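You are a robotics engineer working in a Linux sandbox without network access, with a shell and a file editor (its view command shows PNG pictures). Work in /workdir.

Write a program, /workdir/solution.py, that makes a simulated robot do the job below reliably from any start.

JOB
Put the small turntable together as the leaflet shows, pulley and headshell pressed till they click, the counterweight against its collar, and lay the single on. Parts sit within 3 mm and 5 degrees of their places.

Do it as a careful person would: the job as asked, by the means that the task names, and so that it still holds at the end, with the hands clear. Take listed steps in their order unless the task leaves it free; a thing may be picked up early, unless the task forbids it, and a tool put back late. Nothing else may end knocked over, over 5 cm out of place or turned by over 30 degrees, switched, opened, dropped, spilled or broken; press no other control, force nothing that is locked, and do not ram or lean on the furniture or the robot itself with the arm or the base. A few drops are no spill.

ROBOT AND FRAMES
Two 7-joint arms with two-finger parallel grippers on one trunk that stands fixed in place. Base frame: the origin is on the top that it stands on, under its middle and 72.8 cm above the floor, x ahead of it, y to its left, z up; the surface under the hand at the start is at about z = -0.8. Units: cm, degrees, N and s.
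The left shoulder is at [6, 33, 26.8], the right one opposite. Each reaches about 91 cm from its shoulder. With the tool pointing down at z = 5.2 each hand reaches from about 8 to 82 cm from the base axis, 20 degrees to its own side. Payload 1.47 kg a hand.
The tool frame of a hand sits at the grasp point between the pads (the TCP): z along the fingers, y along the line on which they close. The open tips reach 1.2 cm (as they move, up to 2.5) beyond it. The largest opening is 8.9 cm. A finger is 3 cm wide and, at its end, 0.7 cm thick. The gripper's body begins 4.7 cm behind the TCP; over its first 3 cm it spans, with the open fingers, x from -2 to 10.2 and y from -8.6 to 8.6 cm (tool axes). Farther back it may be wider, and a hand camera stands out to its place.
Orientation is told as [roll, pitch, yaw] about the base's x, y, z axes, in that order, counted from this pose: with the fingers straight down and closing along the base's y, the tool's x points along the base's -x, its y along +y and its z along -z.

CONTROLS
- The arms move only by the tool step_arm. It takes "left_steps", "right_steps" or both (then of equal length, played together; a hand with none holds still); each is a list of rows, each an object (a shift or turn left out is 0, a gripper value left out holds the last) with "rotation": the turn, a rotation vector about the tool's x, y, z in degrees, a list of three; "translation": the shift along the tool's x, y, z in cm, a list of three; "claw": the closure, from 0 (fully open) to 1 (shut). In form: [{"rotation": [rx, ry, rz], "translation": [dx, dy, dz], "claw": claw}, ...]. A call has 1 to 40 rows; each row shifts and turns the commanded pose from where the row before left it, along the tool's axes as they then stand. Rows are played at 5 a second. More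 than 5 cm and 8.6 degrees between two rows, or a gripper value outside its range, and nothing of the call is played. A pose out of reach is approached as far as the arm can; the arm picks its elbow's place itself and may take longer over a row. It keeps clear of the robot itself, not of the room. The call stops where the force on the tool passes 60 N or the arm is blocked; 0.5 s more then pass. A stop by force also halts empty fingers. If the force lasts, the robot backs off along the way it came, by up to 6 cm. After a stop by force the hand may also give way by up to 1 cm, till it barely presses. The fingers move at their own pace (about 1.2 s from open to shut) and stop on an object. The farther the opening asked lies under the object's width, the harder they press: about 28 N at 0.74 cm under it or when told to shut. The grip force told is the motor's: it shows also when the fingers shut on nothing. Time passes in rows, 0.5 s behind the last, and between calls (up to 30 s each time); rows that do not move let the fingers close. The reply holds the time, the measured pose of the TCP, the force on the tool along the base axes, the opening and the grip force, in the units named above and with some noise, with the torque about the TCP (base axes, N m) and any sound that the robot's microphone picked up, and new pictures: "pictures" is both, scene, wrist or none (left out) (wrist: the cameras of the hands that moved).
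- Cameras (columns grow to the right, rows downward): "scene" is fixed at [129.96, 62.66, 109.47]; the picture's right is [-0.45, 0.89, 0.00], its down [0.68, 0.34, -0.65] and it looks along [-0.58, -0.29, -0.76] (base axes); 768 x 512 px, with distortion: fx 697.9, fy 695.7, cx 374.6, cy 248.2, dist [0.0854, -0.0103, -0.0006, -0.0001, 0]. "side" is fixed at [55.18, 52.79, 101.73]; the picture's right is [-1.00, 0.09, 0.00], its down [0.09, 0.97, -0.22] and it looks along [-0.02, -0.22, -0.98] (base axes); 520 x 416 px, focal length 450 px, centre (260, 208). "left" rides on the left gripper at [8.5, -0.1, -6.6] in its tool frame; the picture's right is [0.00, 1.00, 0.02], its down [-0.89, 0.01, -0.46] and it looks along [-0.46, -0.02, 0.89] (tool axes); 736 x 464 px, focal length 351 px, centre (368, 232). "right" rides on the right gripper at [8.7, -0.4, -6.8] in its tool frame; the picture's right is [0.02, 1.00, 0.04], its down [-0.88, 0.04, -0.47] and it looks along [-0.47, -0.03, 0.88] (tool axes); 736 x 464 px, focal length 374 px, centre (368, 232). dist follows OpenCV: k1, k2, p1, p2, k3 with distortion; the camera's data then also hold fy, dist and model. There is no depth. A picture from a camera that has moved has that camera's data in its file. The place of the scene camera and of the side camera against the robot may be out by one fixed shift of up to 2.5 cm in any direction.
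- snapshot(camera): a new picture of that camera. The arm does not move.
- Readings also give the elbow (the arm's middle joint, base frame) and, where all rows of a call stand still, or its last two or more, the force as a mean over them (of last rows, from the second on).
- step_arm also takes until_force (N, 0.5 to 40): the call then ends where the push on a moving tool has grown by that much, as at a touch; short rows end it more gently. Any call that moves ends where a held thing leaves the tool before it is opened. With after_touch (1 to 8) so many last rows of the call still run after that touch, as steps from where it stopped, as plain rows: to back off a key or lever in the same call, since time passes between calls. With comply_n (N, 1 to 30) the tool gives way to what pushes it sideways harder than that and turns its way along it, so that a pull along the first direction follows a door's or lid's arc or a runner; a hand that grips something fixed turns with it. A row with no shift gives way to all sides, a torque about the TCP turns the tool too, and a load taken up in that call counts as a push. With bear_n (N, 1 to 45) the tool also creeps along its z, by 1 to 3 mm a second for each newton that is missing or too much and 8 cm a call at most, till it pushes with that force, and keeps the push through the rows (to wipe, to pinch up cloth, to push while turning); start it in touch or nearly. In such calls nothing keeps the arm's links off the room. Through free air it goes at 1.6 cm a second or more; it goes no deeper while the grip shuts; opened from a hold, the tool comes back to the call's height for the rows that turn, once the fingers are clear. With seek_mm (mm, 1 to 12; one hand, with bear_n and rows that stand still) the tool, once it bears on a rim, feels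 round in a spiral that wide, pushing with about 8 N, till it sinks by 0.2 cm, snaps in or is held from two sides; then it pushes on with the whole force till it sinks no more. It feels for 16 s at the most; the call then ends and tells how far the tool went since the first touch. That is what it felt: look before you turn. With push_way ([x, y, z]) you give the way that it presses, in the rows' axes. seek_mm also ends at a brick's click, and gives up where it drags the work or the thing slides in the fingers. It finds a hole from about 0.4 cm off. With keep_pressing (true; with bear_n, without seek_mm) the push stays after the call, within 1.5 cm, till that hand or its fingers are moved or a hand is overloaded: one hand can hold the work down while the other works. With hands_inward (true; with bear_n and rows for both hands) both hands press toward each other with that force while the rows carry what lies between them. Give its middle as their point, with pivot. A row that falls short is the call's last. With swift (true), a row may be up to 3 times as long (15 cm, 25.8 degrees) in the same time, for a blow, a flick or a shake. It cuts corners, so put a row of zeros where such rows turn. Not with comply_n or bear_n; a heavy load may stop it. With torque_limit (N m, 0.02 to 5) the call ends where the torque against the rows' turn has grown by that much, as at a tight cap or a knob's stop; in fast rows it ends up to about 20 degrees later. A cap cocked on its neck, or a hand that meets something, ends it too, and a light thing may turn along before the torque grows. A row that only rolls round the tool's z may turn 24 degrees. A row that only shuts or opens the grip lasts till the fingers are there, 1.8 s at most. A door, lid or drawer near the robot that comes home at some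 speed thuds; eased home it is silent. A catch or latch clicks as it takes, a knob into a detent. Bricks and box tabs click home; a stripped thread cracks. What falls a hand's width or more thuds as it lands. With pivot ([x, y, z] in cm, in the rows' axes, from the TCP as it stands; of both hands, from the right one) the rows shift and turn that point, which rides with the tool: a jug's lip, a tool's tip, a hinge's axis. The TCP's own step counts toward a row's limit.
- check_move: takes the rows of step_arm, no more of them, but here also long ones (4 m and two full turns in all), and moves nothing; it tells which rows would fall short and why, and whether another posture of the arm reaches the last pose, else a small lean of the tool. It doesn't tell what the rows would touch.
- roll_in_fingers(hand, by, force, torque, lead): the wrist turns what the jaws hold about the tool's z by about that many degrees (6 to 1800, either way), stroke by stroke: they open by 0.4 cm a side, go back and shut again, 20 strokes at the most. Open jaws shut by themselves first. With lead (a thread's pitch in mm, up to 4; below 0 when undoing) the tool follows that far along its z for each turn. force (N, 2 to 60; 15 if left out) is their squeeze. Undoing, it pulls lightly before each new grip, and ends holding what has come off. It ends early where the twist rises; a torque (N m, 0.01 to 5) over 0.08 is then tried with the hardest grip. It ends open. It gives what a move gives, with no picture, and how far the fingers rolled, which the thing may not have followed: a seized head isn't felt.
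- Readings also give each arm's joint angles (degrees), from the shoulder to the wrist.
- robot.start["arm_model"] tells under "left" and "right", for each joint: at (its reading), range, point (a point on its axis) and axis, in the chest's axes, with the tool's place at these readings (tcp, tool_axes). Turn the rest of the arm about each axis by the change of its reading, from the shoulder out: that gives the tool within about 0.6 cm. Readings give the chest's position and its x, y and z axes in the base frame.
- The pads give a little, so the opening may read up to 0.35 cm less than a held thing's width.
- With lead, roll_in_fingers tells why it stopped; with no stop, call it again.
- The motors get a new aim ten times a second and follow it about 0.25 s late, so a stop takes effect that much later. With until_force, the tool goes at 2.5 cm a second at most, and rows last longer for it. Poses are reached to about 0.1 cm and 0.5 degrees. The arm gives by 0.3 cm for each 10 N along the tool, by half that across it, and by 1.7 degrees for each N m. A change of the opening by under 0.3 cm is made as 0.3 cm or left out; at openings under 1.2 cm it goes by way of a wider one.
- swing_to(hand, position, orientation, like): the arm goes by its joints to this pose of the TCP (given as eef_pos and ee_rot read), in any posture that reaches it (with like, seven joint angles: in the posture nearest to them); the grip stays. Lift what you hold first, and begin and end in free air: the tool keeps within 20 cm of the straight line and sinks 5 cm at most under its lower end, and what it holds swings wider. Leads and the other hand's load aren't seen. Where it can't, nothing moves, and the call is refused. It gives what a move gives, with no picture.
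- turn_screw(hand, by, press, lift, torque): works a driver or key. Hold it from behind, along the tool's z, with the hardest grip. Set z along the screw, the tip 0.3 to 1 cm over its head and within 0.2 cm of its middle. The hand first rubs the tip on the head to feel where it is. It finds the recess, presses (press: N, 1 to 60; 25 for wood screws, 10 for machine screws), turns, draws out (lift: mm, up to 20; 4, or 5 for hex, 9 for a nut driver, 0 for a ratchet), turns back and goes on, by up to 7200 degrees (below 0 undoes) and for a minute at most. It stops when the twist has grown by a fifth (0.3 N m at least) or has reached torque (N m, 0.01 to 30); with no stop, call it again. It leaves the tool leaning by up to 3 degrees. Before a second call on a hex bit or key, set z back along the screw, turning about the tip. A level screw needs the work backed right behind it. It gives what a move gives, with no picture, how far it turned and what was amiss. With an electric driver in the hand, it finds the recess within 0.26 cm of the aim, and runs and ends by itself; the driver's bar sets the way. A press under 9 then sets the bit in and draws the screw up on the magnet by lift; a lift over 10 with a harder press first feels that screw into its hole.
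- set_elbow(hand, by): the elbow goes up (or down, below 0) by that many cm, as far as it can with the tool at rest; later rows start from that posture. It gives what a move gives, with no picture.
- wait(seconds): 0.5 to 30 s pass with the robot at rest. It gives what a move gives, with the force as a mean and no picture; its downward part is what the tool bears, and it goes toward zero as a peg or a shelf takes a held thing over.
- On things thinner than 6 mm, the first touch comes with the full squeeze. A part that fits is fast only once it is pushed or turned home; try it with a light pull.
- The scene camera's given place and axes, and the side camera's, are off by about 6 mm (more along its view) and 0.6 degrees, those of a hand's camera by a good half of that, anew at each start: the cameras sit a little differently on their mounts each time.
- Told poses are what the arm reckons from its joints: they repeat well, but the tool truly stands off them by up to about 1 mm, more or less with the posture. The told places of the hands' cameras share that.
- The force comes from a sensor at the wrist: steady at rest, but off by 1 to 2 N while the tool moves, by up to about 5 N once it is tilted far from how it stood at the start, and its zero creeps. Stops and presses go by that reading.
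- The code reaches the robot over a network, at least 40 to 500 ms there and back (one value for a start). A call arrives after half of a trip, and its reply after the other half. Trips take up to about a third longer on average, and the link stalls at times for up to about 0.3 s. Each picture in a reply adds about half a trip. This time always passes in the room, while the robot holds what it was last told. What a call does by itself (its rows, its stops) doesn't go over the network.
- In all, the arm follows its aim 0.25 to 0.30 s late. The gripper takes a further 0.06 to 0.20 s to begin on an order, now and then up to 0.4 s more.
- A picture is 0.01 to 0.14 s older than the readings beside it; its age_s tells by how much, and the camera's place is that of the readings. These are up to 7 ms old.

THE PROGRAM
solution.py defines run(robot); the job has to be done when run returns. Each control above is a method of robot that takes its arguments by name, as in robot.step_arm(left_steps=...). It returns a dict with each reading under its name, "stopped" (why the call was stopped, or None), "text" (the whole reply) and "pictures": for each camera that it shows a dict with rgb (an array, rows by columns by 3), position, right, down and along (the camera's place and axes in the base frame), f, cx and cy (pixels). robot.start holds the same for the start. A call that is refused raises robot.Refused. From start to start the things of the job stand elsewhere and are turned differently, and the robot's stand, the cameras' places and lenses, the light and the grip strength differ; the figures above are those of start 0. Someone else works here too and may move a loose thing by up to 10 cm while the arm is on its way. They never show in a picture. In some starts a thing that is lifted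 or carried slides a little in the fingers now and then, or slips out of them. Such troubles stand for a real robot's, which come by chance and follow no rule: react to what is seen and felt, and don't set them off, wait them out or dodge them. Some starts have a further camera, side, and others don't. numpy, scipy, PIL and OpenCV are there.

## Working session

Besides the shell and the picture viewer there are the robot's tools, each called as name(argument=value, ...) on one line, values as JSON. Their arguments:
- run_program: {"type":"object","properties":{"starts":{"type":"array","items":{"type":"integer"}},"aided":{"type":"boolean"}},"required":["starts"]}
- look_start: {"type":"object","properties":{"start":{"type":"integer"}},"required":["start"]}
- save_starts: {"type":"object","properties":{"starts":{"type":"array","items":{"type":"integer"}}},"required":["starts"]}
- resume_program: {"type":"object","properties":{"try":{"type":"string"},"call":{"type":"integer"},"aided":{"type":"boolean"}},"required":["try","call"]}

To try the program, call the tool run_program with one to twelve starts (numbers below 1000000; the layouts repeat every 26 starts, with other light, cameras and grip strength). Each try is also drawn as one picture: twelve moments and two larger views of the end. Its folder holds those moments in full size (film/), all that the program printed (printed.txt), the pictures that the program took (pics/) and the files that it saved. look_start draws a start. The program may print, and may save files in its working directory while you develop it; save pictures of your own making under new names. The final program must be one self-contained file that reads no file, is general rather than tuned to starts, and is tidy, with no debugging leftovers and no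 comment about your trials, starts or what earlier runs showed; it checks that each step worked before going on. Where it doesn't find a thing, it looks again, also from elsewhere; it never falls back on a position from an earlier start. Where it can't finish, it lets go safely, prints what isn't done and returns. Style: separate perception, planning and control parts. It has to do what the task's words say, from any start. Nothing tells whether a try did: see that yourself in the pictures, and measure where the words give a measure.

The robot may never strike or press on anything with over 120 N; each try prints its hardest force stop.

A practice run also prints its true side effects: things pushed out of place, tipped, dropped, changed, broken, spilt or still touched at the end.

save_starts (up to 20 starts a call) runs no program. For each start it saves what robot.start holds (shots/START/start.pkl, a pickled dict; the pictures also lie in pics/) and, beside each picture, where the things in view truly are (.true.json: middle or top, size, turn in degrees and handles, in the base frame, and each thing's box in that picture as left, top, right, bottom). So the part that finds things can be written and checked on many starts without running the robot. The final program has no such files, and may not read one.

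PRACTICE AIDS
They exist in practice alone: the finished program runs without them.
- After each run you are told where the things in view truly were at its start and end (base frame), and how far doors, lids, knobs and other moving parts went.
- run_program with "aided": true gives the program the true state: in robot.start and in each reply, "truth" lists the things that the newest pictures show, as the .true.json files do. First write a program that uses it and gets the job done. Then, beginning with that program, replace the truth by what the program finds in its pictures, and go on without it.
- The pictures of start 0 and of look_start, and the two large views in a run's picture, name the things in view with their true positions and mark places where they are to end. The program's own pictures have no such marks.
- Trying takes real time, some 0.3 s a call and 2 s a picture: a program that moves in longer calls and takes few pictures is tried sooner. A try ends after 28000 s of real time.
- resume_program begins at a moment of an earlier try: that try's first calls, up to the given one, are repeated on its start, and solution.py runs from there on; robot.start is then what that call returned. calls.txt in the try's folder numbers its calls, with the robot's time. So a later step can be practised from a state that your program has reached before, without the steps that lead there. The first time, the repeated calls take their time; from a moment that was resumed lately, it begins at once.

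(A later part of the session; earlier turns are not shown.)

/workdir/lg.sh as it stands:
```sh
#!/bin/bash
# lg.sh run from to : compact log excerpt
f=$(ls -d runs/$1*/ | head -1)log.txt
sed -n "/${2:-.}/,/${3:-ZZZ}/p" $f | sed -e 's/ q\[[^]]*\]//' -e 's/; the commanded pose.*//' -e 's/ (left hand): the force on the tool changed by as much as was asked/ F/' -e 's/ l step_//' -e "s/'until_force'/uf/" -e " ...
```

```bash
cd /workdir && ./lg.sh 065_start480 "attempt 0 tone" | cut -c1-190 | head -170
```

```text
==== -- attempt 0 tone arm @147 rss 238
sits: False [-4.17 24.53] 
-- take tone arm @147
plan_picking: grasp 2 side 96 cost 1.6 
  #148 272.1 1  p[60.15,35.1,7.73] r[90.9,0.0,172.4] F[1.2,0.0,0.1] w3.96 
  #149 281.3 32  p[22.72,12.5,32.68] r[-18.8,16.9,-97.6] F[0.3,-0.1,-0.7] w3.96 
  #150 282.8 l swing 0  p[22.68,12.72,32.69] r[-18.8,16.6,-97.9] F[0.0,0.2,-0.9] w3.96 
  #151 285.3 9  p[19.91,14.2,15.11] r[0.1,20.0,-84.3] F[0.3,0.2,-0.4] w3.96 
best_fit: 0.78 tone arm [19.69 26.75  4.1 ] tilt 1.4 yaw 95.4 ERR [0.09 0.05 0.  ] (tilt 90 yaw -174.0) 
track_part: tone arm [19.68 26.73  4.08] tilt 0.0 yaw 95.4 ERR [ 0.08  0.03 -0.02] (tilt 90 yaw -174.0) 
  #153 286.9 1  p[19.9,14.2,15.13] r[0.0,19.9,-84.3] F[0.2,-0.1,-0.4] w3.37 
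  #154 288.8 5  p[20.08,21.97,8.66] r[0.0,19.8,-84.3] F[0.2,0.3,-0.4] w3.37 
best_fit: 0.78 tone arm [19.64 26.72  4.05] tilt 0.3 yaw 95.9 ERR [ 0.04  0.02 -0.05] (tilt 90 yaw -174.0) 
track_part: tone arm [19.64 26.72  4.08] tilt 0.0 yaw 95.9 ERR [ 0.04  0.02 -0.02] (tilt 90 yaw -174.0) 
  #156 290.4 1  p[20.09,21.93,8.69] r[0.1,19.9,-84.3] F[0.6,0.2,-0.3] w3.37 
  #157 293.2 10 {uf: 7} p[20.0,22.97,5.79] r[0.0,19.9,-84.3] F[0.3,0.2,-0.1] w3.37 
  #158 294.8 1  p[20.01,22.96,5.8] r[0.0,19.9,-84.3] F[0.3,0.0,-0.2] w2.21 
  #159 296.1 3  p[20.01,22.96,5.8] r[0.0,19.9,-84.3] F[0.4,0.0,-0.1] w2.21 
  ~ tone arm [19.6, 26.7, 4.1] -> [19.6, 26.7, 8.1] -174.0 90
  #160 298.3 7  p[20.03,22.92,9.82] r[0.1,19.9,-84.3] F[0.0,-0.1,-0.8] w2.21 
-- offer tone arm @160
  ~ tone arm [19.6, 26.7, 8.1] -> [27.4, 24.0, 0.9] -175.0 101
  #161 300.2 9  p[34.42,20.32,19.38] r[-0.3,20.1,-92.7] F[-0.2,-0.2,-0.6] w0.0 stopped in row 6 (left hand): the held thing left the tool
!! tone arm: it slipped out of the fingers
==== -- attempt 1 tone arm @161 rss 238
  #162 301.6 3  p[34.42,20.32,19.38] r[-0.1,20.1,-92.7] F[-0.2,0.2,-0.2] w0.0 
  #163 304.3 l wait 0 {'seconds': 2} p[34.42,20.32,19.38] r[-0.1,20.1,-92.7] F[0.1,0.1,-0.4] w0.0 
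best_fit: 0.89 board [55.71 29.3  -0.04] tilt 0.0 yaw 5.9 ERR [ 0.01  0.   -2.44] (tilt 0 yaw -174.0) 
  #165 308.6 13  p[39.21,17.73,20.8] r[-0.1,1.3,-172.5] F[0.4,-0.2,-0.3] w0.0 
  #166 310.0 l swing 0  p[39.2,17.75,20.8] r[-0.1,1.3,-172.3] F[0.5,-0.1,-0.4] w0.0 
  #167 312.6 9  p[42.19,16.12,21.71] r[-0.2,-10.1,140.2] F[0.4,-0.1,-0.6] w0.0 
  #168 314.8 1  p[42.17,16.13,21.69] r[-0.2,-10.1,140.3] F[0.3,0.0,-0.6] w8.88 
  #170 317.8 9  p[39.66,16.07,22.41] r[-16.5,-0.2,-173.6] F[0.4,-0.2,-0.5] w8.88 
  #172 320.3 6  p[40.78,26.0,21.64] r[-0.1,-10.1,-150.1] F[0.9,-0.5,-0.5] w8.88 
best_fit: 0.71 plinth [54.57 23.94  4.92] tilt 0.3 yaw 172.3 ERR [ 0.07 -0.06  0.02] (tilt 0 yaw 172.0) 
best_fit: 0.72 headshell [36.62 36.45  1.02] tilt 1.8 yaw 131.5 ERR [ 0.02  0.05 -0.08] (tilt 90 yaw -138.0) 
sits: False [-6.67 16.59] 
-- take tone arm @173
plan_picking: grasp 8 side -88 cost 6.4 
  #174 326.3 1  p[40.79,26.0,21.64] r[-0.2,-10.0,-150.1] F[0.9,-0.2,-0.1] w3.96 
  #175 329.4 8  p[36.4,29.31,17.12] r[18.5,-8.7,171.2] F[1.0,-0.3,-0.5] w3.96 
  #176 330.9 l swing 0  p[36.39,29.35,17.0] r[18.4,-8.8,171.2] F[0.8,-0.4,-0.2] w3.96 
  #177 333.7 10  p[30.15,31.73,11.44] r[21.4,27.9,124.5] F[1.1,-0.7,-0.4] w3.96 
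  #178 335.0 l swing 0  p[30.18,31.73,11.39] r[21.5,27.8,124.5] F[0.9,-0.8,-0.7] w3.96 
  #179 337.0 6  p[27.41,31.94,8.91] r[-4.2,40.7,91.9] F[1.2,-0.3,0.0] w3.96 
best_fit: 0.70 tone arm [27.42 23.96  0.85] tilt 11.3 yaw 95.0 ERR [ 0.02 -0.04 -0.05] (tilt 101 yaw -175.0) 
track_part: tone arm [27.42 23.96  0.85] tilt 11.3 yaw 95.0 ERR [ 0.02 -0.04 -0.05] (tilt 101 yaw -175.0) 
  #181 338.6 1  p[27.42,31.94,8.92] r[-4.1,40.7,92.0] F[1.1,-0.4,-0.1] w3.37 
  #182 347.6 8  p[27.39,31.98,23.93] r[-4.1,40.6,92.0] F[1.3,-0.2,-0.5] w3.37 
  #183 349.7 l swing 0  p[55.91,29.31,26.38] r[0.1,-0.2,111.8] F[0.4,-0.1,-0.2] w3.37 
!! tone arm: there is no way on
==== -- attempt 2 tone arm @183 rss 238
  #184 372.9 l wait 0 {'seconds': 2} p[55.87,29.41,26.38] r[0.0,-0.1,111.8] F[0.3,-0.2,-0.4] w3.37 
best_fit: 0.89 board [55.71 29.31 -0.04] tilt 0.0 yaw 5.9 ERR [ 0.01  0.01 -2.44] (tilt 0 yaw -174.0) 
  #186 377.6 16  p[37.77,24.1,23.85] r[-14.8,-14.6,-137.0] F[1.1,-0.4,-0.8] w3.37 
  #187 379.5 1  p[37.79,24.1,23.84] r[-14.9,-14.7,-137.0] F[0.8,-0.5,-0.6] w8.84 
  #189 381.8 5  p[33.06,18.68,24.59] r[-15.7,5.0,-131.7] F[0.3,0.1,-0.3] w8.84 
  #190 383.2 l swing 0  p[33.11,18.62,24.66] r[-15.6,4.9,-131.7] F[0.6,-0.1,-0.7] w8.84 
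  #191 385.0 5  p[28.45,13.2,25.39] r[-16.4,24.5,-127.0] F[0.2,0.2,-0.9] w8.84 
  #192 386.2 l swing 0  p[28.47,13.23,25.42] r[-16.4,24.4,-127.0] F[-0.1,0.2,-0.4] w8.84 
  #194 389.5 10  p[33.34,21.31,25.79] r[-18.9,13.2,-70.4] F[0.6,-0.2,-0.5] w8.84 
best_fit: 0.59 tone arm [27.39 23.92  0.73] tilt 12.1 yaw 94.7 ERR [-0.01 -0.08 -0.17] (tilt 101 yaw -175.0) 
sits: False [-6.67 16.51] 
-- take tone arm @195
plan_picking: None 
-- turn_over tone arm @195
  #196 393.6 1  p[33.31,21.28,25.78] r[-18.9,13.3,-70.5] F[0.6,-0.3,-0.6] w4.03 
  #197 398.6 19  p[30.44,21.24,17.92] r[-6.2,4.9,163.0] F[0.3,0.2,-0.2] w4.03 
  #198 400.1 l swing 0  p[30.45,21.26,17.92] r[-6.4,4.8,163.1] F[0.3,-0.1,-0.3] w4.03 
  #199 403.1 11  p[28.93,21.34,13.79] r[0.1,0.2,94.7] F[0.4,-0.2,-0.1] w4.03 
  #200 404.4 l swing 0  p[28.91,21.34,13.76] r[0.1,0.1,94.7] F[0.7,-0.3,-0.4] w4.03 
best_fit: 0.56 tone arm [27.4  24.06  0.56] tilt 13.2 yaw 94.7 ERR [-0.    0.06 -0.34] (tilt 101 yaw -175.0) 
track_part: tone arm [27.4  24.06  0.56] tilt 13.2 yaw 94.7 ERR [-0.    0.06 -0.34] (tilt 101 yaw -175.0) 
  #202 406.3 1  p[28.92,21.33,13.79] r[0.1,0.2,94.7] F[0.7,-0.1,-0.6] w1.91 
  #203 407.9 4  p[27.36,23.36,6.44] r[-0.4,0.8,94.8] F[0.6,-0.5,-0.4] w1.91 
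best_fit: 0.58 tone arm [27.44 24.01  0.74] tilt 12.6 yaw 94.4 ERR [ 0.04  0.01 -0.16] (tilt 101 yaw -175.0) 
track_part: tone arm [27.44 24.01  0.74] tilt 12.6 yaw 94.4 ERR [ 0.04  0.01 -0.16] (tilt 101 yaw -175.0) 
  #205 409.4 1  p[27.41,23.25,6.62] r[-0.3,0.3,94.7] F[0.4,-0.4,0.0] w1.91 
  #206 412.2 10 {uf: 7} p[27.44,23.24,3.97] r[-0.3,0.3,94.8] F[0.7,0.3,1.0] w1.91 stopped in row 10 F
!! tone arm: the fingers met something
==== -- attempt 3 tone arm @206 rss 238
  #207 415.1 11 {uf: 15} p[27.37,23.21,7.98] r[-0.3,0.4,94.8] F[0.4,-0.1,-0.3] w1.91 
  #208 417.9 l wait 0 {'seconds': 2} p[27.37,23.21,7.97] r[-0.3,0.4,94.8] F[0.7,-0.1,-0.3] w1.91 
best_fit: 0.88 board [55.72 29.3  -0.04] tilt 0.0 yaw 5.9 ERR [ 0.02  0.   -2.44] (tilt 0 yaw -174.0) 
  #210 422.0 13  p[36.15,22.04,24.82] r[0.2,-10.0,179.6] F[0.3,-0.1,-0.5] w1.91 
  #211 424.0 1  p[36.15,22.02,24.79] r[0.2,-10.0,179.5] F[0.4,-0.2,-0.6] w8.84 
  #213 426.4 6  p[32.47,18.51,25.2] r[-6.8,4.2,-159.7] F[0.3,-0.1,0.3] w8.84 
  #214 427.9 l swing 0  p[32.53,18.47,25.16] r[-6.9,4.2,-159.5] F[0.3,-0.1,0.1] w8.84 
  #215 429.8 6  p[27.86,14.09,25.71] r[-15.8,21.7,-136.5] F[0.2,0.4,-0.4] w8.84 
  #216 431.2 l swing 0  p[27.91,14.07,25.62] r[-15.8,21.7,-136.5] F[-0.2,0.3,0.0] w8.84 
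  #217 432.2 1  p[27.9,14.06,25.64] r[-15.8,21.7,-136.5] F[-0.1,0.2,-0.1] w8.84 
  #219 435.0 8  p[33.77,25.85,24.92] r[-14.8,-6.8,-107.9] F[0.5,-0.5,-0.7] w8.84 
  #220 436.6 l swing 0  p[33.8,25.8,24.93] r[-14.8,-6.9,-107.8] F[0.5,-0.6,-0.3] w8.84 
  #221 437.5 1  p[33.8,25.81,24.96] r[-14.7,-6.9,-107.8] F[0.6,-0.4,-0.6] w8.84 
best_fit: 0.64 tone arm [27.48 23.93  0.8 ] tilt 11.1 yaw 93.6 ERR [ 0.08 -0.07 -0.1 ] (tilt 101 yaw -175.0) 
sits: False [-6.66 16.51] 
-- take tone arm @222
plan_picking: grasp 8 side -89 cost 6.5 
  #223 440.1 1  p[33.8,25.81,24.94] r[-14.7,-6.9,-107.8] F[0.4,-0.1,-0.6] w3.99 
  #224 444.0 11  p[31.49,28.17,18.0] r[19.7,-18.2,-177.1] F[1.1,-0.3,-0.5] w3.99 
  #225 445.4 l swing 0  p[31.53,28.2,18.01] r[19.6,-18.1,-176.9] F[1.1,-0.7,-0.4] w3.99 
  #226 448.4 11  p[29.17,30.52,12.16] r[27.3,25.2,132.7] F[0.8,-0.5,-0.2] w3.99 
  #227 449.8 l swing 0  p[29.22,30.57,12.2] r[27.2,25.2,132.8] F[1.5,-0.4,-0.3] w3.99 
  #228 452.0 7  p[27.44,31.9,8.96] r[-4.8,40.4,91.3] F[1.4,-0.7,-0.2] w3.99 
  #229 453.2 l swing 0  p[27.41,31.94,8.97] r[-4.6,40.4,91.4] F[1.5,-0.4,-0.1] w3.99 
best_fit: 0.68 tone arm [27.43 23.98  0.83] tilt 11.4 yaw 95.0 ERR [ 0.03 -0.02 -0.07] (tilt 101 yaw -175.0) 
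track_part: tone arm [27.43 23.98  0.83] tilt 11.4 yaw 95.0 ERR [ 0.03 -0.02 -0.07] (tilt 101 yaw -175.0) 
  #231 455.3 1  p[27.42,31.95,8.97] r[-4.7,40.4,91.4] F[1.6,-0.2,-0.1] w3.4 
  #232 463.8 8  p[27.39,31.93,23.97] r[-4.7,40.3,91.4] F[0.8,-0.8,-0.4] w3.4 
  #233 466.2 l swing 0  p[55.92,29.38,26.45] r[0.0,0.0,111.6] F[0.4,-0.2,-0.6] w3.4 
!! tone arm: there is no way on
==== -- attempt 4 tone arm @233 rss 238
  #234 489.2 l wait 0 {'seconds': 2} p[55.89,29.4,26.43] r[0.0,0.0,111.6] F[0.8,-0.4,-0.4] w3.4 
best_fit: 0.88 board [55.71 29.31 -0.04] tilt 0.0 yaw 5.9 ERR [ 0.01  0.01 -2.44] (tilt 0 yaw -174.0) 
  #236 492.6 9  p[35.38,16.06,24.75] r[-0.1,-9.9,139.7] F[0.7,-0.1,-0.5] w3.4 
  #237 493.8 l swing 0  p[35.5,16.11,24.73] r[0.0,-10.0,140.2] F[0.4,0.1,-0.4] w3.4 
  #238 495.6 1  p[35.5,16.09,24.74] r[0.0,-9.9,140.2] F[0.6,0.0,-0.3] w8.88 
  #240 498.7 9  p[32.4,14.81,25.41] r[-19.3,1.5,-174.4] F[0.2,0.3,-0.5] w8.88 
  #241 500.0 l swing 0  p[32.36,14.84,25.39] r[-19.2,1.4,-174.4] F[0.3,0.4,-0.6] w8.88 
  #243 503.2 10  p[35.23,25.44,24.56] r[-15.0,-9.4,-117.4] F[0.8,-0.1,-0.9] w8.88 
best_fit: 0.63 tone arm [27.47 23.94  0.85] tilt 10.5 yaw 93.7 ERR [ 0.07 -0.06 -0.05] (tilt 101 yaw -175.0) 
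sits: False [-6.64 16.54] 
-- take tone arm @244
plan_picking: grasp 8 side -88 cost 6.3 
  #245 505.8 1  p[35.22,25.41,24.55] r[-15.1,-9.3,-117.5] F[0.8,-0.3,-0.9] w3.96 
  #246 509.0 7  p[33.76,27.0,21.0] r[0.8,-22.3,-151.3] F[0.4,-0.4,-0.5] w3.96 
  #247 510.4 l swing 0  p[33.73,26.99,20.91] r[0.7,-22.2,-151.2] F[0.5,-0.5,-0.7] w3.96 
  #248 513.4 11  p[30.62,29.74,14.3] r[32.1,8.2,147.2] F[1.5,-0.2,-0.3] w3.96 
  #249 514.8 l swing 0  p[30.64,29.77,14.32] r[32.1,8.1,147.2] F[0.8,-0.6,-0.4] w3.96 
  #250 517.6 10  p[27.56,31.85,9.01] r[-3.2,40.1,92.0] F[1.4,-0.3,-0.7] w3.96 
  #251 519.0 l swing 0  p[27.6,31.89,9.04] r[-3.5,40.0,91.9] F[1.4,0.0,-0.4] w3.96 
best_fit: 0.70 tone arm [27.44 23.98  0.85] tilt 11.8 yaw 94.7 ERR [ 0.04 -0.02 -0.05] (tilt 101 yaw -175.0) 
track_part: tone arm [27.44 23.98  0.85] tilt 11.8 yaw 94.7 ERR [ 0.04 -0.02 -0.05] (tilt 101 yaw -175.0) 
  #253 520.6 1  p[27.59,31.89,9.04] r[-3.5,40.0,91.8] F[1.1,-0.1,-0.3] w3.37 
  #254 530.9 7  p[27.52,31.9,24.02] r[-3.6,40.0,91.8] F[1.4,-0.5,-0.4] w3.37 
  #255 533.9 l swing 0  p[55.79,29.56,26.37] r[0.0,0.1,111.4] F[0.8,0.0,-0.3] w3.37 
!! tone arm: there is no way on
==== -- attempt 5 tone arm @255 rss 238
  #256 553.1 l wait 0 {'seconds': 2} p[55.79,29.55,26.38] r[0.0,0.1,111.4] F[0.6,0.0,-0.1] w3.37 
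best_fit: 0.89 board [55.71 29.31 -0.04] tilt 0.0 yaw 5.9 ERR [ 0.01  0.01 -2.44] (tilt 0 yaw -174.0) 
  #258 558.7 16  p[37.78,24.11,23.84] r[-14.6,-14.7,-136.9] F[0.9,-0.2,-0.5] w3.37 
  #259 560.5 1  p[37.78,24.11,23.83] r[-14.6,-14.7,-136.9] F[0.8,-0.2,-0.4] w8.88 
  #261 562.7 5  p[33.09,18.65,24.61] r[-15.4,4.8,-131.8] F[0.3,0.3,-0.4] w8.88 
  #262 564.1 l swing 0  p[33.12,18.67,24.57] r[-15.4,4.7,-131.8] F[0.7,0.0,-0.4] w8.88 
  #263 565.9 5  p[28.43,13.16,25.48] r[-16.2,24.5,-126.9] F[0.5,0.0,-0.4] w8.88 
  #264 567.2 l swing 0  p[28.46,13.2,25.49] r[-16.3,24.4,-126.9] F[0.2,0.2,-0.5] w8.88 
  #266 570.4 10  p[33.31,21.27,25.74] r[-19.0,13.2,-70.7] F[0.6,0.0,-0.7] w8.88 
best_fit: 0.62 tone arm [27.36 23.92  0.69] tilt 12.9 yaw 94.9 ERR [-0.04 -0.08 -0.21] (tilt 101 yaw -175.0) 
sits: False [-6.68 16.49] 
-- take tone arm @267
plan_picking: None 
-- turn_over tone arm @267
  #268 574.5 1  p[33.28,21.27,25.77] r[-19.0,13.3,-70.8] F[0.6,0.1,-0.8] w3.96 
  #269 579.6 19  p[30.38,21.29,17.65] r[-5.8,4.2,157.2] F[0.7,0.0,-0.2] w3.96 
  #270 581.8 7  p[29.54,21.33,15.43] r[-2.5,1.9,121.6] F[1.1,-0.1,-0.3] w3.96 
  #271 583.7 6  p[28.9,21.3,13.76] r[0.1,0.0,94.8] F[1.0,-0.3,-0.3] w3.96 
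  #272 585.6 l swing 0  p[28.9,21.31,13.81] r[0.1,0.0,94.9] F[1.0,0.2,-0.4] w3.96 
best_fit: 0.58 tone arm [27.41 24.03  0.52] tilt 13.3 yaw 94.8 ERR [ 0.01  0.03 -0.38] (tilt 101 yaw -175.0) 
track_part: tone arm [27.41 24.03  0.52] tilt 13.3 yaw 94.8 ERR [ 0.01  0.03 -0.38] (tilt 101 yaw -175.0) 
  #274 587.4 1  p[28.9,21.32,13.83] r[0.1,0.1,95.0] F[0.8,0.1,-0.6] w1.95 
  #275 589.0 4  p[27.39,23.24,6.41] r[0.1,0.4,95.0] F[0.7,-0.1,-0.7] w1.95 
best_fit: 0.59 tone arm [27.44 24.01  0.69] tilt 12.8 yaw 94.4 ERR [ 0.04  0.01 -0.21] (tilt 101 yaw -175.0) 
track_part: tone arm [27.44 24.01  0.69] tilt 12.8 yaw 94.4 ERR [ 0.04  0.01 -0.21] (tilt 101 yaw -175.0) 
  #277 590.6 1  p[27.41,23.23,6.55] r[0.3,0.0,94.5] F[1.0,-0.3,-0.4] w1.95 
  #278 593.4 10 {uf: 7} p[27.48,23.19,3.99] r[0.2,0.0,94.5] F[0.6,0.0,0.5] w1.95 stopped in row 10 F
!! tone arm: the fingers met something
==== -- attempt 6 tone arm @278 rss 238
  #279 596.4 11 {uf: 15} p[27.44,23.22,7.97] r[0.2,0.0,94.5] F[0.9,0.0,-0.1] w1.95 
  #280 599.1 l wait 0 {'seconds': 2} p[27.44,23.23,7.96] r[0.3,0.0,94.5] F[0.9,0.1,-0.6] w1.95 
best_fit: 0.89 board [55.72 29.3  -0.04] tilt 0.0 yaw 5.9 ERR [ 0.02  0.   -2.44] (tilt 0 yaw -174.0) 
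```

View /workdir/runs/065_start480/film.png

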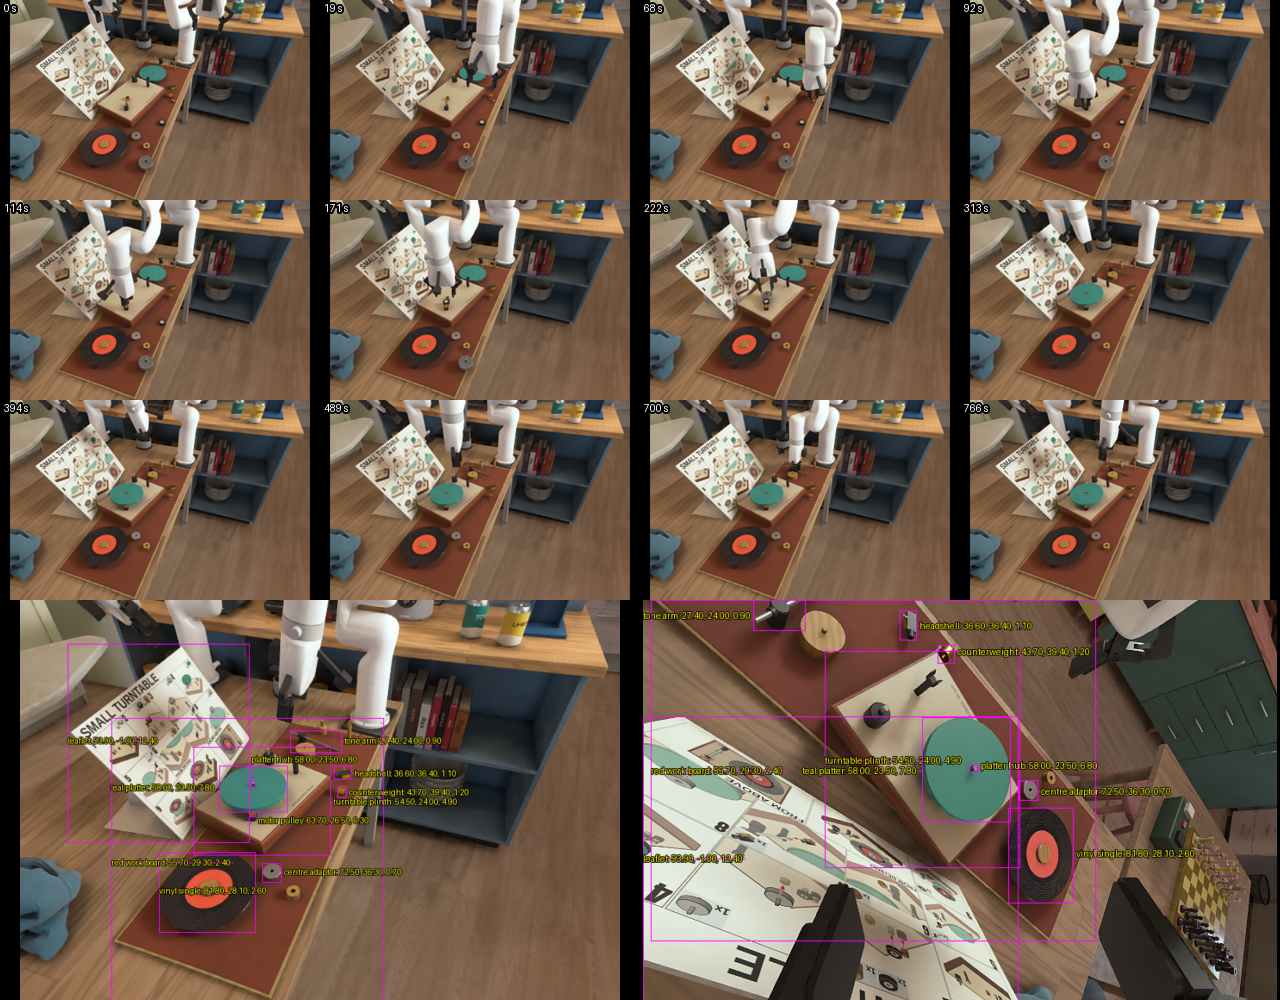

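```bash
cd /workdir && ls runs/065_start480/pics | sed -n '40,75p' | tr '\n' ' '; cat src/45_grasps.py src/47_handling.py
```

```text
052_left.png 063_left.json 063_left.png 085_left.json 085_left.png 088_left.json 088_left.png 097_left.json 097_left.png 099_left.json 099_left.png 114_left.json 114_left.png 118_left.json 118_left.png 121_left.json 121_left.png 130_left.json 130_left.png 132_left.json 132_left.png 145_left.json 145_left.png 153_left.json 153_left.png 157_left.json 157_left.png 164_right.json 164_right.png 166_right.json 166_right.png 168_right.json 168_right.png 173_right.json 173_right.png 177_right.json @dataclass(eq=False)
class Grasp:
    """The tool's pose in a part's frame, the part's width there and how awkward it is."""

    tool: np.ndarray
    width: float
    cost: float = 0.0
    play: float = 1.2

    def dearer(self, cost, **changes):
        return replace(self, cost=self.cost + cost, **changes)

    @property
    def opening(self):
        return self.width + self.play

    def path(self, part):
        """The tool's poses from a few cm off to the grip."""
        return [part.frame @ self.tool @ shift(-back * Z) for back in (3, 1.2, 0)]

    def lifted(self, tool):
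        """Where the tool goes from the grip to raise the part clear."""
        return shift(4 * Z) @ tool


@dataclass(eq=False)
class Scoop(Grasp):
    """A grasp of a disc's rim: the lower finger slips under it at a slant and tips the disc up."""

    slant: float = 35.0
    tipping: np.ndarray = None

    def path(self, part):
        entry = turn(Y, self.slant, -part.extent * X) @ shift((self.play / 2 - 0.2) * Z)
        entry, tipped = (part.frame @ frame @ self.tool for frame in (entry, self.tipping))
        return [entry @ shift(-4 * Z), entry, between(entry, tipped, 0.5), tipped]

    def lifted(self, tool):
        """The disc is brought level as it rises."""
        up, pads = (tool @ inverse(self.tool))[:3, 2], carry(tool, tip_reach(self.width) * Z)
        return shift((2 + angle_between(up, Z) / 4) * Z) @ aligning(up, Z, pads) @ tool


def pinch(point, camera_side, lean, width, floor, aside=None):
    """A grasp round a point from above whose lowest finger corner comes down to floor."""
    tilt = np.radians(lean)
    aside = np.clip(lean / 30, -0.8, 0.8) if aside is None else aside
    depth = (point[2] - floor - 1.5 * abs(np.sin(tilt)) + aside * np.sin(tilt)) / np.cos(tilt)
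    depth = min(depth, 2.0)
    tool = tool_pose(point, camera_side, lean) @ shift((-aside, 0, depth - tip_reach(width)))
    return Grasp(tool, width, (lean / 30) ** 2 + 4 * max(0.45 - depth, 0))


def with_narrow(grasps):
    """The grasps, and the same with the fingers barely open, for tight places."""
    return [*grasps, *(grasp.dearer(2.5, play=0.6) for grasp in grasps)]


def round_grasps(width, middle, floor, leans=(0, -12, -22, -32, -45, -58, 15)):
    """Grasps across a round part at a height, also with the part near either edge of the pads."""
    return with_narrow([*(pinch(middle * Z, 0, lean, width, floor) for lean in leans),
                        *(pinch(middle * Z, 0, 0, width, floor, aside).dearer(3)
                          for aside in (-0.8, 0.8))])


def hub_grasps():
    """Grasps across its disc or, failing that, its spindle."""
    leans = (0, -12, -22, -32, -45, 15, 30, 45)
    return [*round_grasps(5.2, HUB_HEIGHT / 2, -0.7, leans),
            *(pinch(3.0 * Z, 0, lean, 0.7, HUB_HEIGHT + 0.25).dearer(5) for lean in leans)]


def tone_arm_grasps():
    """Grasps across its pivot, preferably with the camera over the tube."""
    return [pinch(1.9 * Z, side, lean, 2.2, 0.4).dearer(cost)
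            for side, cost in ((0, 0), (180, 3)) for lean in (0, -10, -20, -30, 15)]


def counterweight_grasps():
    """Grasps across its round side with the face that leads, -z, at the fingers' edge."""
    grasps = [(pinch(ORIGIN, 0, lean, 2.4, floor, 0.45 + lean / 20), cost)
              for floor, cost in ((-0.53, 2), (-0.95, 0)) for lean in (0, -15, -30, 15)]
    return with_narrow([grasp.dearer(cost, tool=turn(Y, 90) @ grasp.tool)
                        for grasp, cost in grasps])


def headshell_grasps():
    """Grasps across its plate, clear of its finger lift; best with the camera over the socket."""
    grasps = []
    for (side, cost), lean in product(((180, 0), (0, 2)), (0, -15, -30, -42, 15)):
        grasp = pinch(1.2 * X + 0.2 * Z, side, lean, 1.6, -1.0, 0)
        lift = min(carry(inverse(grasp.tool), FINGER_LIFT)[:, 0], key=abs)
        clear = shift((lift - 1.85 * np.sign(lift)) * X)
        grasps.append(grasp.dearer(cost, tool=grasp.tool @ clear))
    return with_narrow(grasps)


def rim_grasps(radius, thickness, bite):
    """The fingers over and under the rim of a disc that lies on a stand or leans on something."""

    def play(slant):
        """What keeps the upper fingertip clear of the disc."""
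        return (0.4 + thickness + bite * np.sin(slant)) / np.cos(slant) - thickness + 0.2

    grip = np.array([bite - radius - tip_reach(thickness), 0, thickness / 2])
    ways = ((0, 34, 15, STAND_RADIUS), (5, 42, 20, STAND_RADIUS), (9, 52, 24, STAND_RADIUS),
            (4, 22, 7, radius), (4, 8, 0, 0))
    return [Scoop(pose(np.column_stack([up * Y, up * Z, X]), grip), thickness, cost,
                  play(np.radians(slant)), slant, turn(Y, tipping, hinge * X))
            for up in (1, -1) for cost, slant, tipping, hinge in ways]


@dataclass
class Push:
    """How to press a part home: where the fingertips stand (own axes), how hard, how far open."""

    point: tuple
    force: float
    opening: float = 0.0


@dataclass(eq=False)
class Fitting:
    """How one part goes on: onto what, where there, which way (own axes) and how far.

    Tilt is how it stands in its seat when it is let go, and slack how far the fingers then open.
    A part that goes on sideways does so at a known height over the board.
    """

    name: str
    carrier: str
    seat: np.ndarray
    way: np.ndarray
    travel: float
    grasps: list
    spin_step: int = 15
    reversible: bool = False
    push: Push = None
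    clicks: bool = False
    snug: bool = False
    tilt: np.ndarray = field(default_factory=pose)
    slack: float = 1.0
    height: float = None

    @property
    def is_disc(self):
        return isinstance(self.grasps[0], Scoop)

    @property
    def goes_down(self):
        return self.seat[2, :3] @ self.way < -0.5

    @property
    def needs_steadying(self):
        """Whether pressing it home would push the plinth along."""
        return self.clicks and not self.goes_down

    @property
    def spins(self):
        return [turn(Z, angle) for angle in range(0, 360, self.spin_step)]

    def seated(self, scene):
        return model(self.name, scene[self.carrier].frame @ self.seat)

    def direction(self, scene):
        return self.seated(scene).frame[:3, :3] @ self.way

    def shortfall(self, scene, part):
        """How far the part has still to go into its seat, and how far it lies beside the way."""
        offset, way = self.seated(scene).position - part.position, self.direction(scene)
        return offset @ way, np.linalg.norm(np.cross(offset, way))

    def tool_at(self, scene, spin, held, gap):
        """The tool's pose when the part, held at a pose in the tool, is a gap short of its seat."""
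        return self.seated(scene).frame @ spin @ shift(-gap * self.way) @ self.tilt @ inverse(held)


FITTINGS = (
    Fitting("pulley", "plinth", shift(MOTOR), -Z, 1.0, round_grasps(1.4, 0.7, 0.25),
            push=Push((0, 0, PULLEY_HEIGHT), 52), clicks=True),
    Fitting("idler", "plinth", shift(IDLER_POST), -Z, 1.1, round_grasps(3.0, 0.5, 0.13)),
    Fitting("hub", "plinth", shift(BEARING), -Z, SHAFT_LENGTH, hub_grasps()),
    Fitting("platter", "hub", shift(HUB_HEIGHT * Z), -Z, SPINDLE_TOP - HUB_HEIGHT,
            rim_grasps(7.5, PLATTER_HEIGHT, 2.35), spin_step=5),
    Fitting("tone arm", "plinth", shift(ARM_POST) @ turn(Z, -90), -Z, 1.9,
            tone_arm_grasps(), spin_step=360),
    Fitting("counterweight", "tone arm", shift(TUBE + (COLLAR_FACE - 0.8) * X) @ turn(Y, -90), -Z,
            COLLAR_FACE - STUB_END, counterweight_grasps(), reversible=True, height=9.17,
            push=Push((-0.5, 0, 2.3), 5, opening=1.3)),
    Fitting("headshell", "tone arm", shift(TUBE + TUBE_END * X), -X, PLUG_END - TUBE_END,
            headshell_grasps(), spin_step=360, height=9.27,
            push=Push((HEADSHELL_NOSE + 1.5, 0, -0.5), 30), clicks=True),
    Fitting("adaptor", "hub", shift((HUB_HEIGHT + PLATTER_HEIGHT) * Z), -Z, 1.1,
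            round_grasps(3.7, 0.7, 0.2)),
    Fitting("single", "adaptor", pose(), -Z, 1.2, rim_grasps(8.75, 0.18, 2.0), spin_step=5,
            tilt=turn(Y, 4.6, 7.5 * X), slack=0.5, snug=True),
)


def slant_cost(tool):
    return (angle_between(tool[:3, 2], -Z) / 60) ** 2


def plan_placing(chain, obstacles, scene, fitting, held, width):
    """How to spin the part, held at a pose in the tool, in its seat, and what that costs."""

    def effort(spin):
        path = [fitting.tool_at(scene, spin, held, gap) for gap in (fitting.travel + 1, 1, 0)]
        path.append(path[-1] @ shift(-4 * Z))
        crowds_right_arm = max(path[0][1, 2], 0) if fitting.needs_steadying else 0
        return pose_cost(chain, obstacles, path, width + fitting.slack) + 12 * crowds_right_arm

    return cheapest([(slant_cost(fitting.tool_at(scene, spin, held, 0)), spin)
                     for spin in fitting.spins], effort)


def seat_in_reach(chain, obstacles, scene, fitting):
    return any(plan_placing(chain, obstacles, scene, fitting, inverse(grasp.tool), grasp.width)[1]
               < np.inf for grasp in fitting.grasps)


def twins(fitting, part):
    """The part in all the frames in which it looks the same."""
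    frame = part.frame
    if part.is_round:
        frame = frame @ turn(Z, heading(frame[2, :3]))
    flips = [turn(X, 180, part.solids[0].frame[:3, 3])] if fitting.reversible else []
    return [part.at(frame @ flip @ spin) for flip in [pose(), *flips] for spin in fitting.spins]


def grasp_cost(chain, obstacles, part, grasp):
    """How awkward it is to take the part so. It is judged a little above where it seems to lie."""
    sunk = -obstacles.gaps(carry(part.frame, skin(part.solids)), 1).min()
    path = [shift(np.clip(sunk + 0.05, 0, 0.25) * Z) @ tool for tool in grasp.path(part)]
    crowding = obstacles.crowding(hand_skin(grasp.width), path[-1:])
    if crowding == np.inf:
        return np.inf
    path.append(grasp.lifted(path[-1]))
    return crowding / 3 + pose_cost(chain, obstacles, path, grasp.opening)


def plan_picking(chain, obstacles, scene, fitting, tried):
    """The twin of the part and the grasp that serve best both to take it and to fit it.

    It shuns tool poses like those already tried, and prefers to take a part that fits either way
    round as the board lays it out.
    """

    def dislike(part, grasp):
        tool = part.frame @ grasp.tool
        repetition = sum(max(1 - distance / 4 - angle / 120, 0)
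                         for distance, angle in (separation(tool, other) for other in tried))
        reversal = fitting.reversible and part.up @ scene["board"].frame[:3, 1] > 0
        return grasp.cost + slant_cost(tool) + 2.5 * repetition + 4 * reversal

    @lru_cache(maxsize=None)
    def placing_cost(grasp):
        return plan_placing(chain, obstacles, scene, fitting, inverse(grasp.tool), grasp.width)[1]

    def effort(option):
        cost = grasp_cost(chain, obstacles, *option)
        return cost if cost == np.inf else cost + placing_cost(option[1])

    options = product(twins(fitting, scene[fitting.name]), fitting.grasps)
    return cheapest([(dislike(*option), option) for option in options], effort)[0]


def free_spots(board, known):
    """The few places on the board that have most room round them."""

    def clutter(spot):
        points = level_grid(spot, 6, 1).reshape(-1, 3)
        raised = floor_under(points, known)[0] > spot[2] + 0.2
        return (raised @ np.exp(-np.linalg.norm(points - spot, axis=1) / 2)
                + np.linalg.norm(spot - board.position) / 50)

    return sorted(carry(board.frame, list(product(range(-24, 25, 4), (4, 8, 11), [0]))),
                  key=clutter)[:4]


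def crosswise_pinches(fitting, part):
    """Pinches about a level line across a small part: a change of lean then turns it over."""
    middle, across, width = part.middle, Y, fitting.grasps[0].width
    if part.name == "headshell":
        middle, across, width = carry(part.frame, HEADSHELL_NOSE / 2 * X), X, HEADSHELL_NOSE
    lines = [twin.frame[:3, :3] @ across for twin in twins(fitting, part)]
    sides = {round(heading(line) + side) % 360 for line in lines if abs(line[2]) < 0.2
             for side in (90, 270)}
    grasps = [pinch(middle, side, lean, width, lowest(part) + 0.12, aside).dearer(abs(aside))
              for side, lean, aside in product(sides, (-55, -35, -15, 0, 12, 22), (-1.1, 0, 0.8))]
    return [grasp for grasp in grasps
            if carry(inverse(grasp.tool), middle)[2] < tip_reach(width) - 0.2]


def tube_pinches(part):
    """Pinches across the tone arm's tube or stub: a roll about the tube then stands it up."""
    along, grasps = part.frame[:3, 0], []
    for place, side, roll, depth in product((-3.3, 3, 5.5, 8), (0, 180), range(-30, 31, 15),
                                            (0.7, 0.4)):
        point = carry(part.frame, TUBE + place * X)
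        grasp = pinch(point, heading(along) + side, 0, 0.75, point[2] - depth)
        grasps.append(grasp.dearer(abs(place - 3) / 5, tool=turn(along, roll, point) @ grasp.tool))
    return grasps


def turning_means(fitting, part):
    """Grasps of a part that lies amiss, and tilts of the hand with which it may be laid down."""
    if part.name == "tone arm":
        grasps, leans, rolls = tube_pinches(part), (-20, 0, 20), range(-60, 61, 15)
    else:
        grasps, leans, rolls = crosswise_pinches(fitting, part), (-60, -45, -20, 0, 11, 22), [0]
    grasps = [replace(grasp, tool=inverse(part.frame) @ grasp.tool) for grasp in grasps]
    return (with_narrow(grasps),
            [turn(X, roll) @ tool_pose(ORIGIN, 0, lean) for lean, roll in product(leans, rolls)])


def plan_turning(chain, obstacles, scene, fitting):
    """A grasp of a part that lies amiss, and a tool pose that lays it down better, in the open."""
    part = scene[fitting.name]
    grasps, tilts = turning_means(fitting, part)
    spots = free_spots(scene["board"], scene.others(part.name))

    def laying(grasp, tilt, spot=ORIGIN, side=0):
        tool = turn(Z, side) @ tilts[tilt]
        turned = part.at(tool @ inverse(grasp.tool))
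        bottom = min(lowest(turned), carry(tool, hand_skin(grasp.opening))[:, 2].min())
        move = shift(spot - (*turned.middle[:2], bottom - 0.3))
        return move @ tool, turned.at(move @ turned.frame)

    def shortcoming(grasp, tilt):
        tool, turned = laying(grasp, tilt)
        amiss = abs(angle_between(turned.up, Z) - angle_between(fitting.seat[:3, 2], Z))
        return grasp.cost + slant_cost(tool) / 2 + amiss / 3 + 8 * lowest(turned)

    def awkwardness(grasp, tool, turned):
        crowding = obstacles.crowding(skin(part.solids), [shift(0.5 * Z) @ turned.frame])
        return crowding + pose_cost(chain, obstacles, [tool, tool @ shift(-4 * Z)], grasp.opening)

    @lru_cache(maxsize=None)
    def place(grasp, tilt):
        return cheapest([(rank, laying(grasp, tilt, spot, side)) for rank, spot in enumerate(spots)
                         for side in range(0, 360, 30)], lambda pair: awkwardness(grasp, *pair))

    def effort(option):
        cost = grasp_cost(chain, obstacles, part, option[0])
        return cost if cost == np.inf else (cost + place(*option)[1]) / 4

    options = [min(((shortcoming(grasp, tilt), (grasp, tilt)) for tilt in range(len(tilts))),
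                   key=lambda pair: pair[0]) for grasp in grasps]
    best, _ = cheapest(options, effort)
    return best and (best[0], place(*best)[0][0])


def fingertip_poses(point):
    """Tool poses with shut fingertips at a point, each with the cost of its lean."""
    return [((lean / 25) ** 2,
             shift(point) @ turn(toward(way), lean) @ tool_pose(tip_reach(0) * Z, side))
            for side in range(0, 360, 30)
            for lean, way in [(0, 0), *product((15, 33), range(0, 360, 45))]]


def plan_slewing(chain, obstacles, scene, fitting):
    """A way for shut fingertips to draw a leaning disc's low side round its stand, to the back."""
    disc, stand = scene[fitting.name], scene["board"].frame @ STANDS[fitting.name]
    downhill = np.cross(np.cross(Z, disc.up), disc.up)
    offset = (disc.middle - stand[:3, 3]) * (1, 1, 0)
    if np.linalg.norm(downhill) < 0.08 or np.linalg.norm(offset) > disc.extent:
        return None
    foot = disc.middle + (disc.extent - 2) * unit(downhill) + Z / 2
    sense = np.sign(wrapped(heading(-stand[:3, 1]) - heading(downhill)))
    inward = -max(np.linalg.norm(offset) - 2, 0) * unit(offset)
    options = [(cost + 150 / angle,
                [turn(Z, sense * angle * share, stand[:3, 3]) @ shift(inward * share) @ tool
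                 for share in np.linspace(0, 1, 5)])
               for angle in (35, 70) for cost, tool in fingertip_poses(foot)]
    return cheapest(options, lambda path: max(-5 * path[0][:3, 0] @ unit(downhill), 0) + pose_cost(
        chain, obstacles, [shift(3 * Z) @ path[0], *path, shift(3 * Z) @ path[-1]], 0))[0]


def plan_upright(chain, obstacles, tool, point):
    """A pose, turned as little from the tool's as is easy, with shut fingertips at a point."""
    options = [((swing / 90) ** 2,
                tool_pose(point + tip_reach(0) * Z, heading(tool[:3, 0]) + swing))
               for swing in range(-180, 180, 20)]
    return cheapest(options, lambda goal: pose_cost(chain, obstacles, [goal], 0))[0]


def plan_pressing(chain, obstacles, tool, scene, fitting):
    """A pose in which the fingers press a part: downward with their tips, else with their edge."""
    point, way = carry(fitting.seated(scene).frame, fitting.push.point), fitting.direction(scene)
    if fitting.goes_down:
        return plan_upright(chain, obstacles, tool, point)

    def effort(goal):
        path = [shift(8 * Z - 2 * way) @ goal, goal, shift(0.7 * way) @ goal]
        return pose_cost(chain, obstacles, path, fitting.push.opening)

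    options = [(swing / 45 + (roll / 15) ** 2,
                shift(point) @ turn(way, roll) @ tool_pose(tip_reach(0) * Z, heading(way) + swing))
               for swing, roll in product((0, 180), range(-40, 41, 10))]
    return cheapest(options, effort)[0]


def plan_steadying(chain, obstacles, plinth, other_arm):
    """A pose in which shut fingers bear on the deck, with the arm well clear of the other one.

    Near the tone arm is best, as a push along it then has little leverage to turn the plinth.
    """

    def effort(tool):
        path = [tool @ shift(-back * Z) for back in (1.5, 4, 7)]
        cost = pose_cost(chain, obstacles, path, 0)
        if cost == np.inf:
            return cost
        joints = chain.posture(path[0])
        links = np.concatenate([np.linspace(*link, 8) for goal in path
                                for link in chain.links(chain.solve(goal, joints))])
        room = min(obstacles.gaps(links, 20).min() - chain.LINK_RADIUS,
                   *(other_arm.distance(carry(goal, hand_skin(0))).min() for goal in path))
        return cost + 20 / room ** 2 if room > 1 else np.inf

    spots = [(x, side * y, DECK) for x, y in ((-9, 8), (-4, 8.8), (2.5, 8), (5, 7.5))
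             for side in (-1, 1)]
    return cheapest([(cost + ((ARM_POST[0] - spot[0]) / 10) ** 4, tool) for spot in spots
                     for cost, tool in fingertip_poses(carry(plinth.frame, spot))], effort)[0]
```

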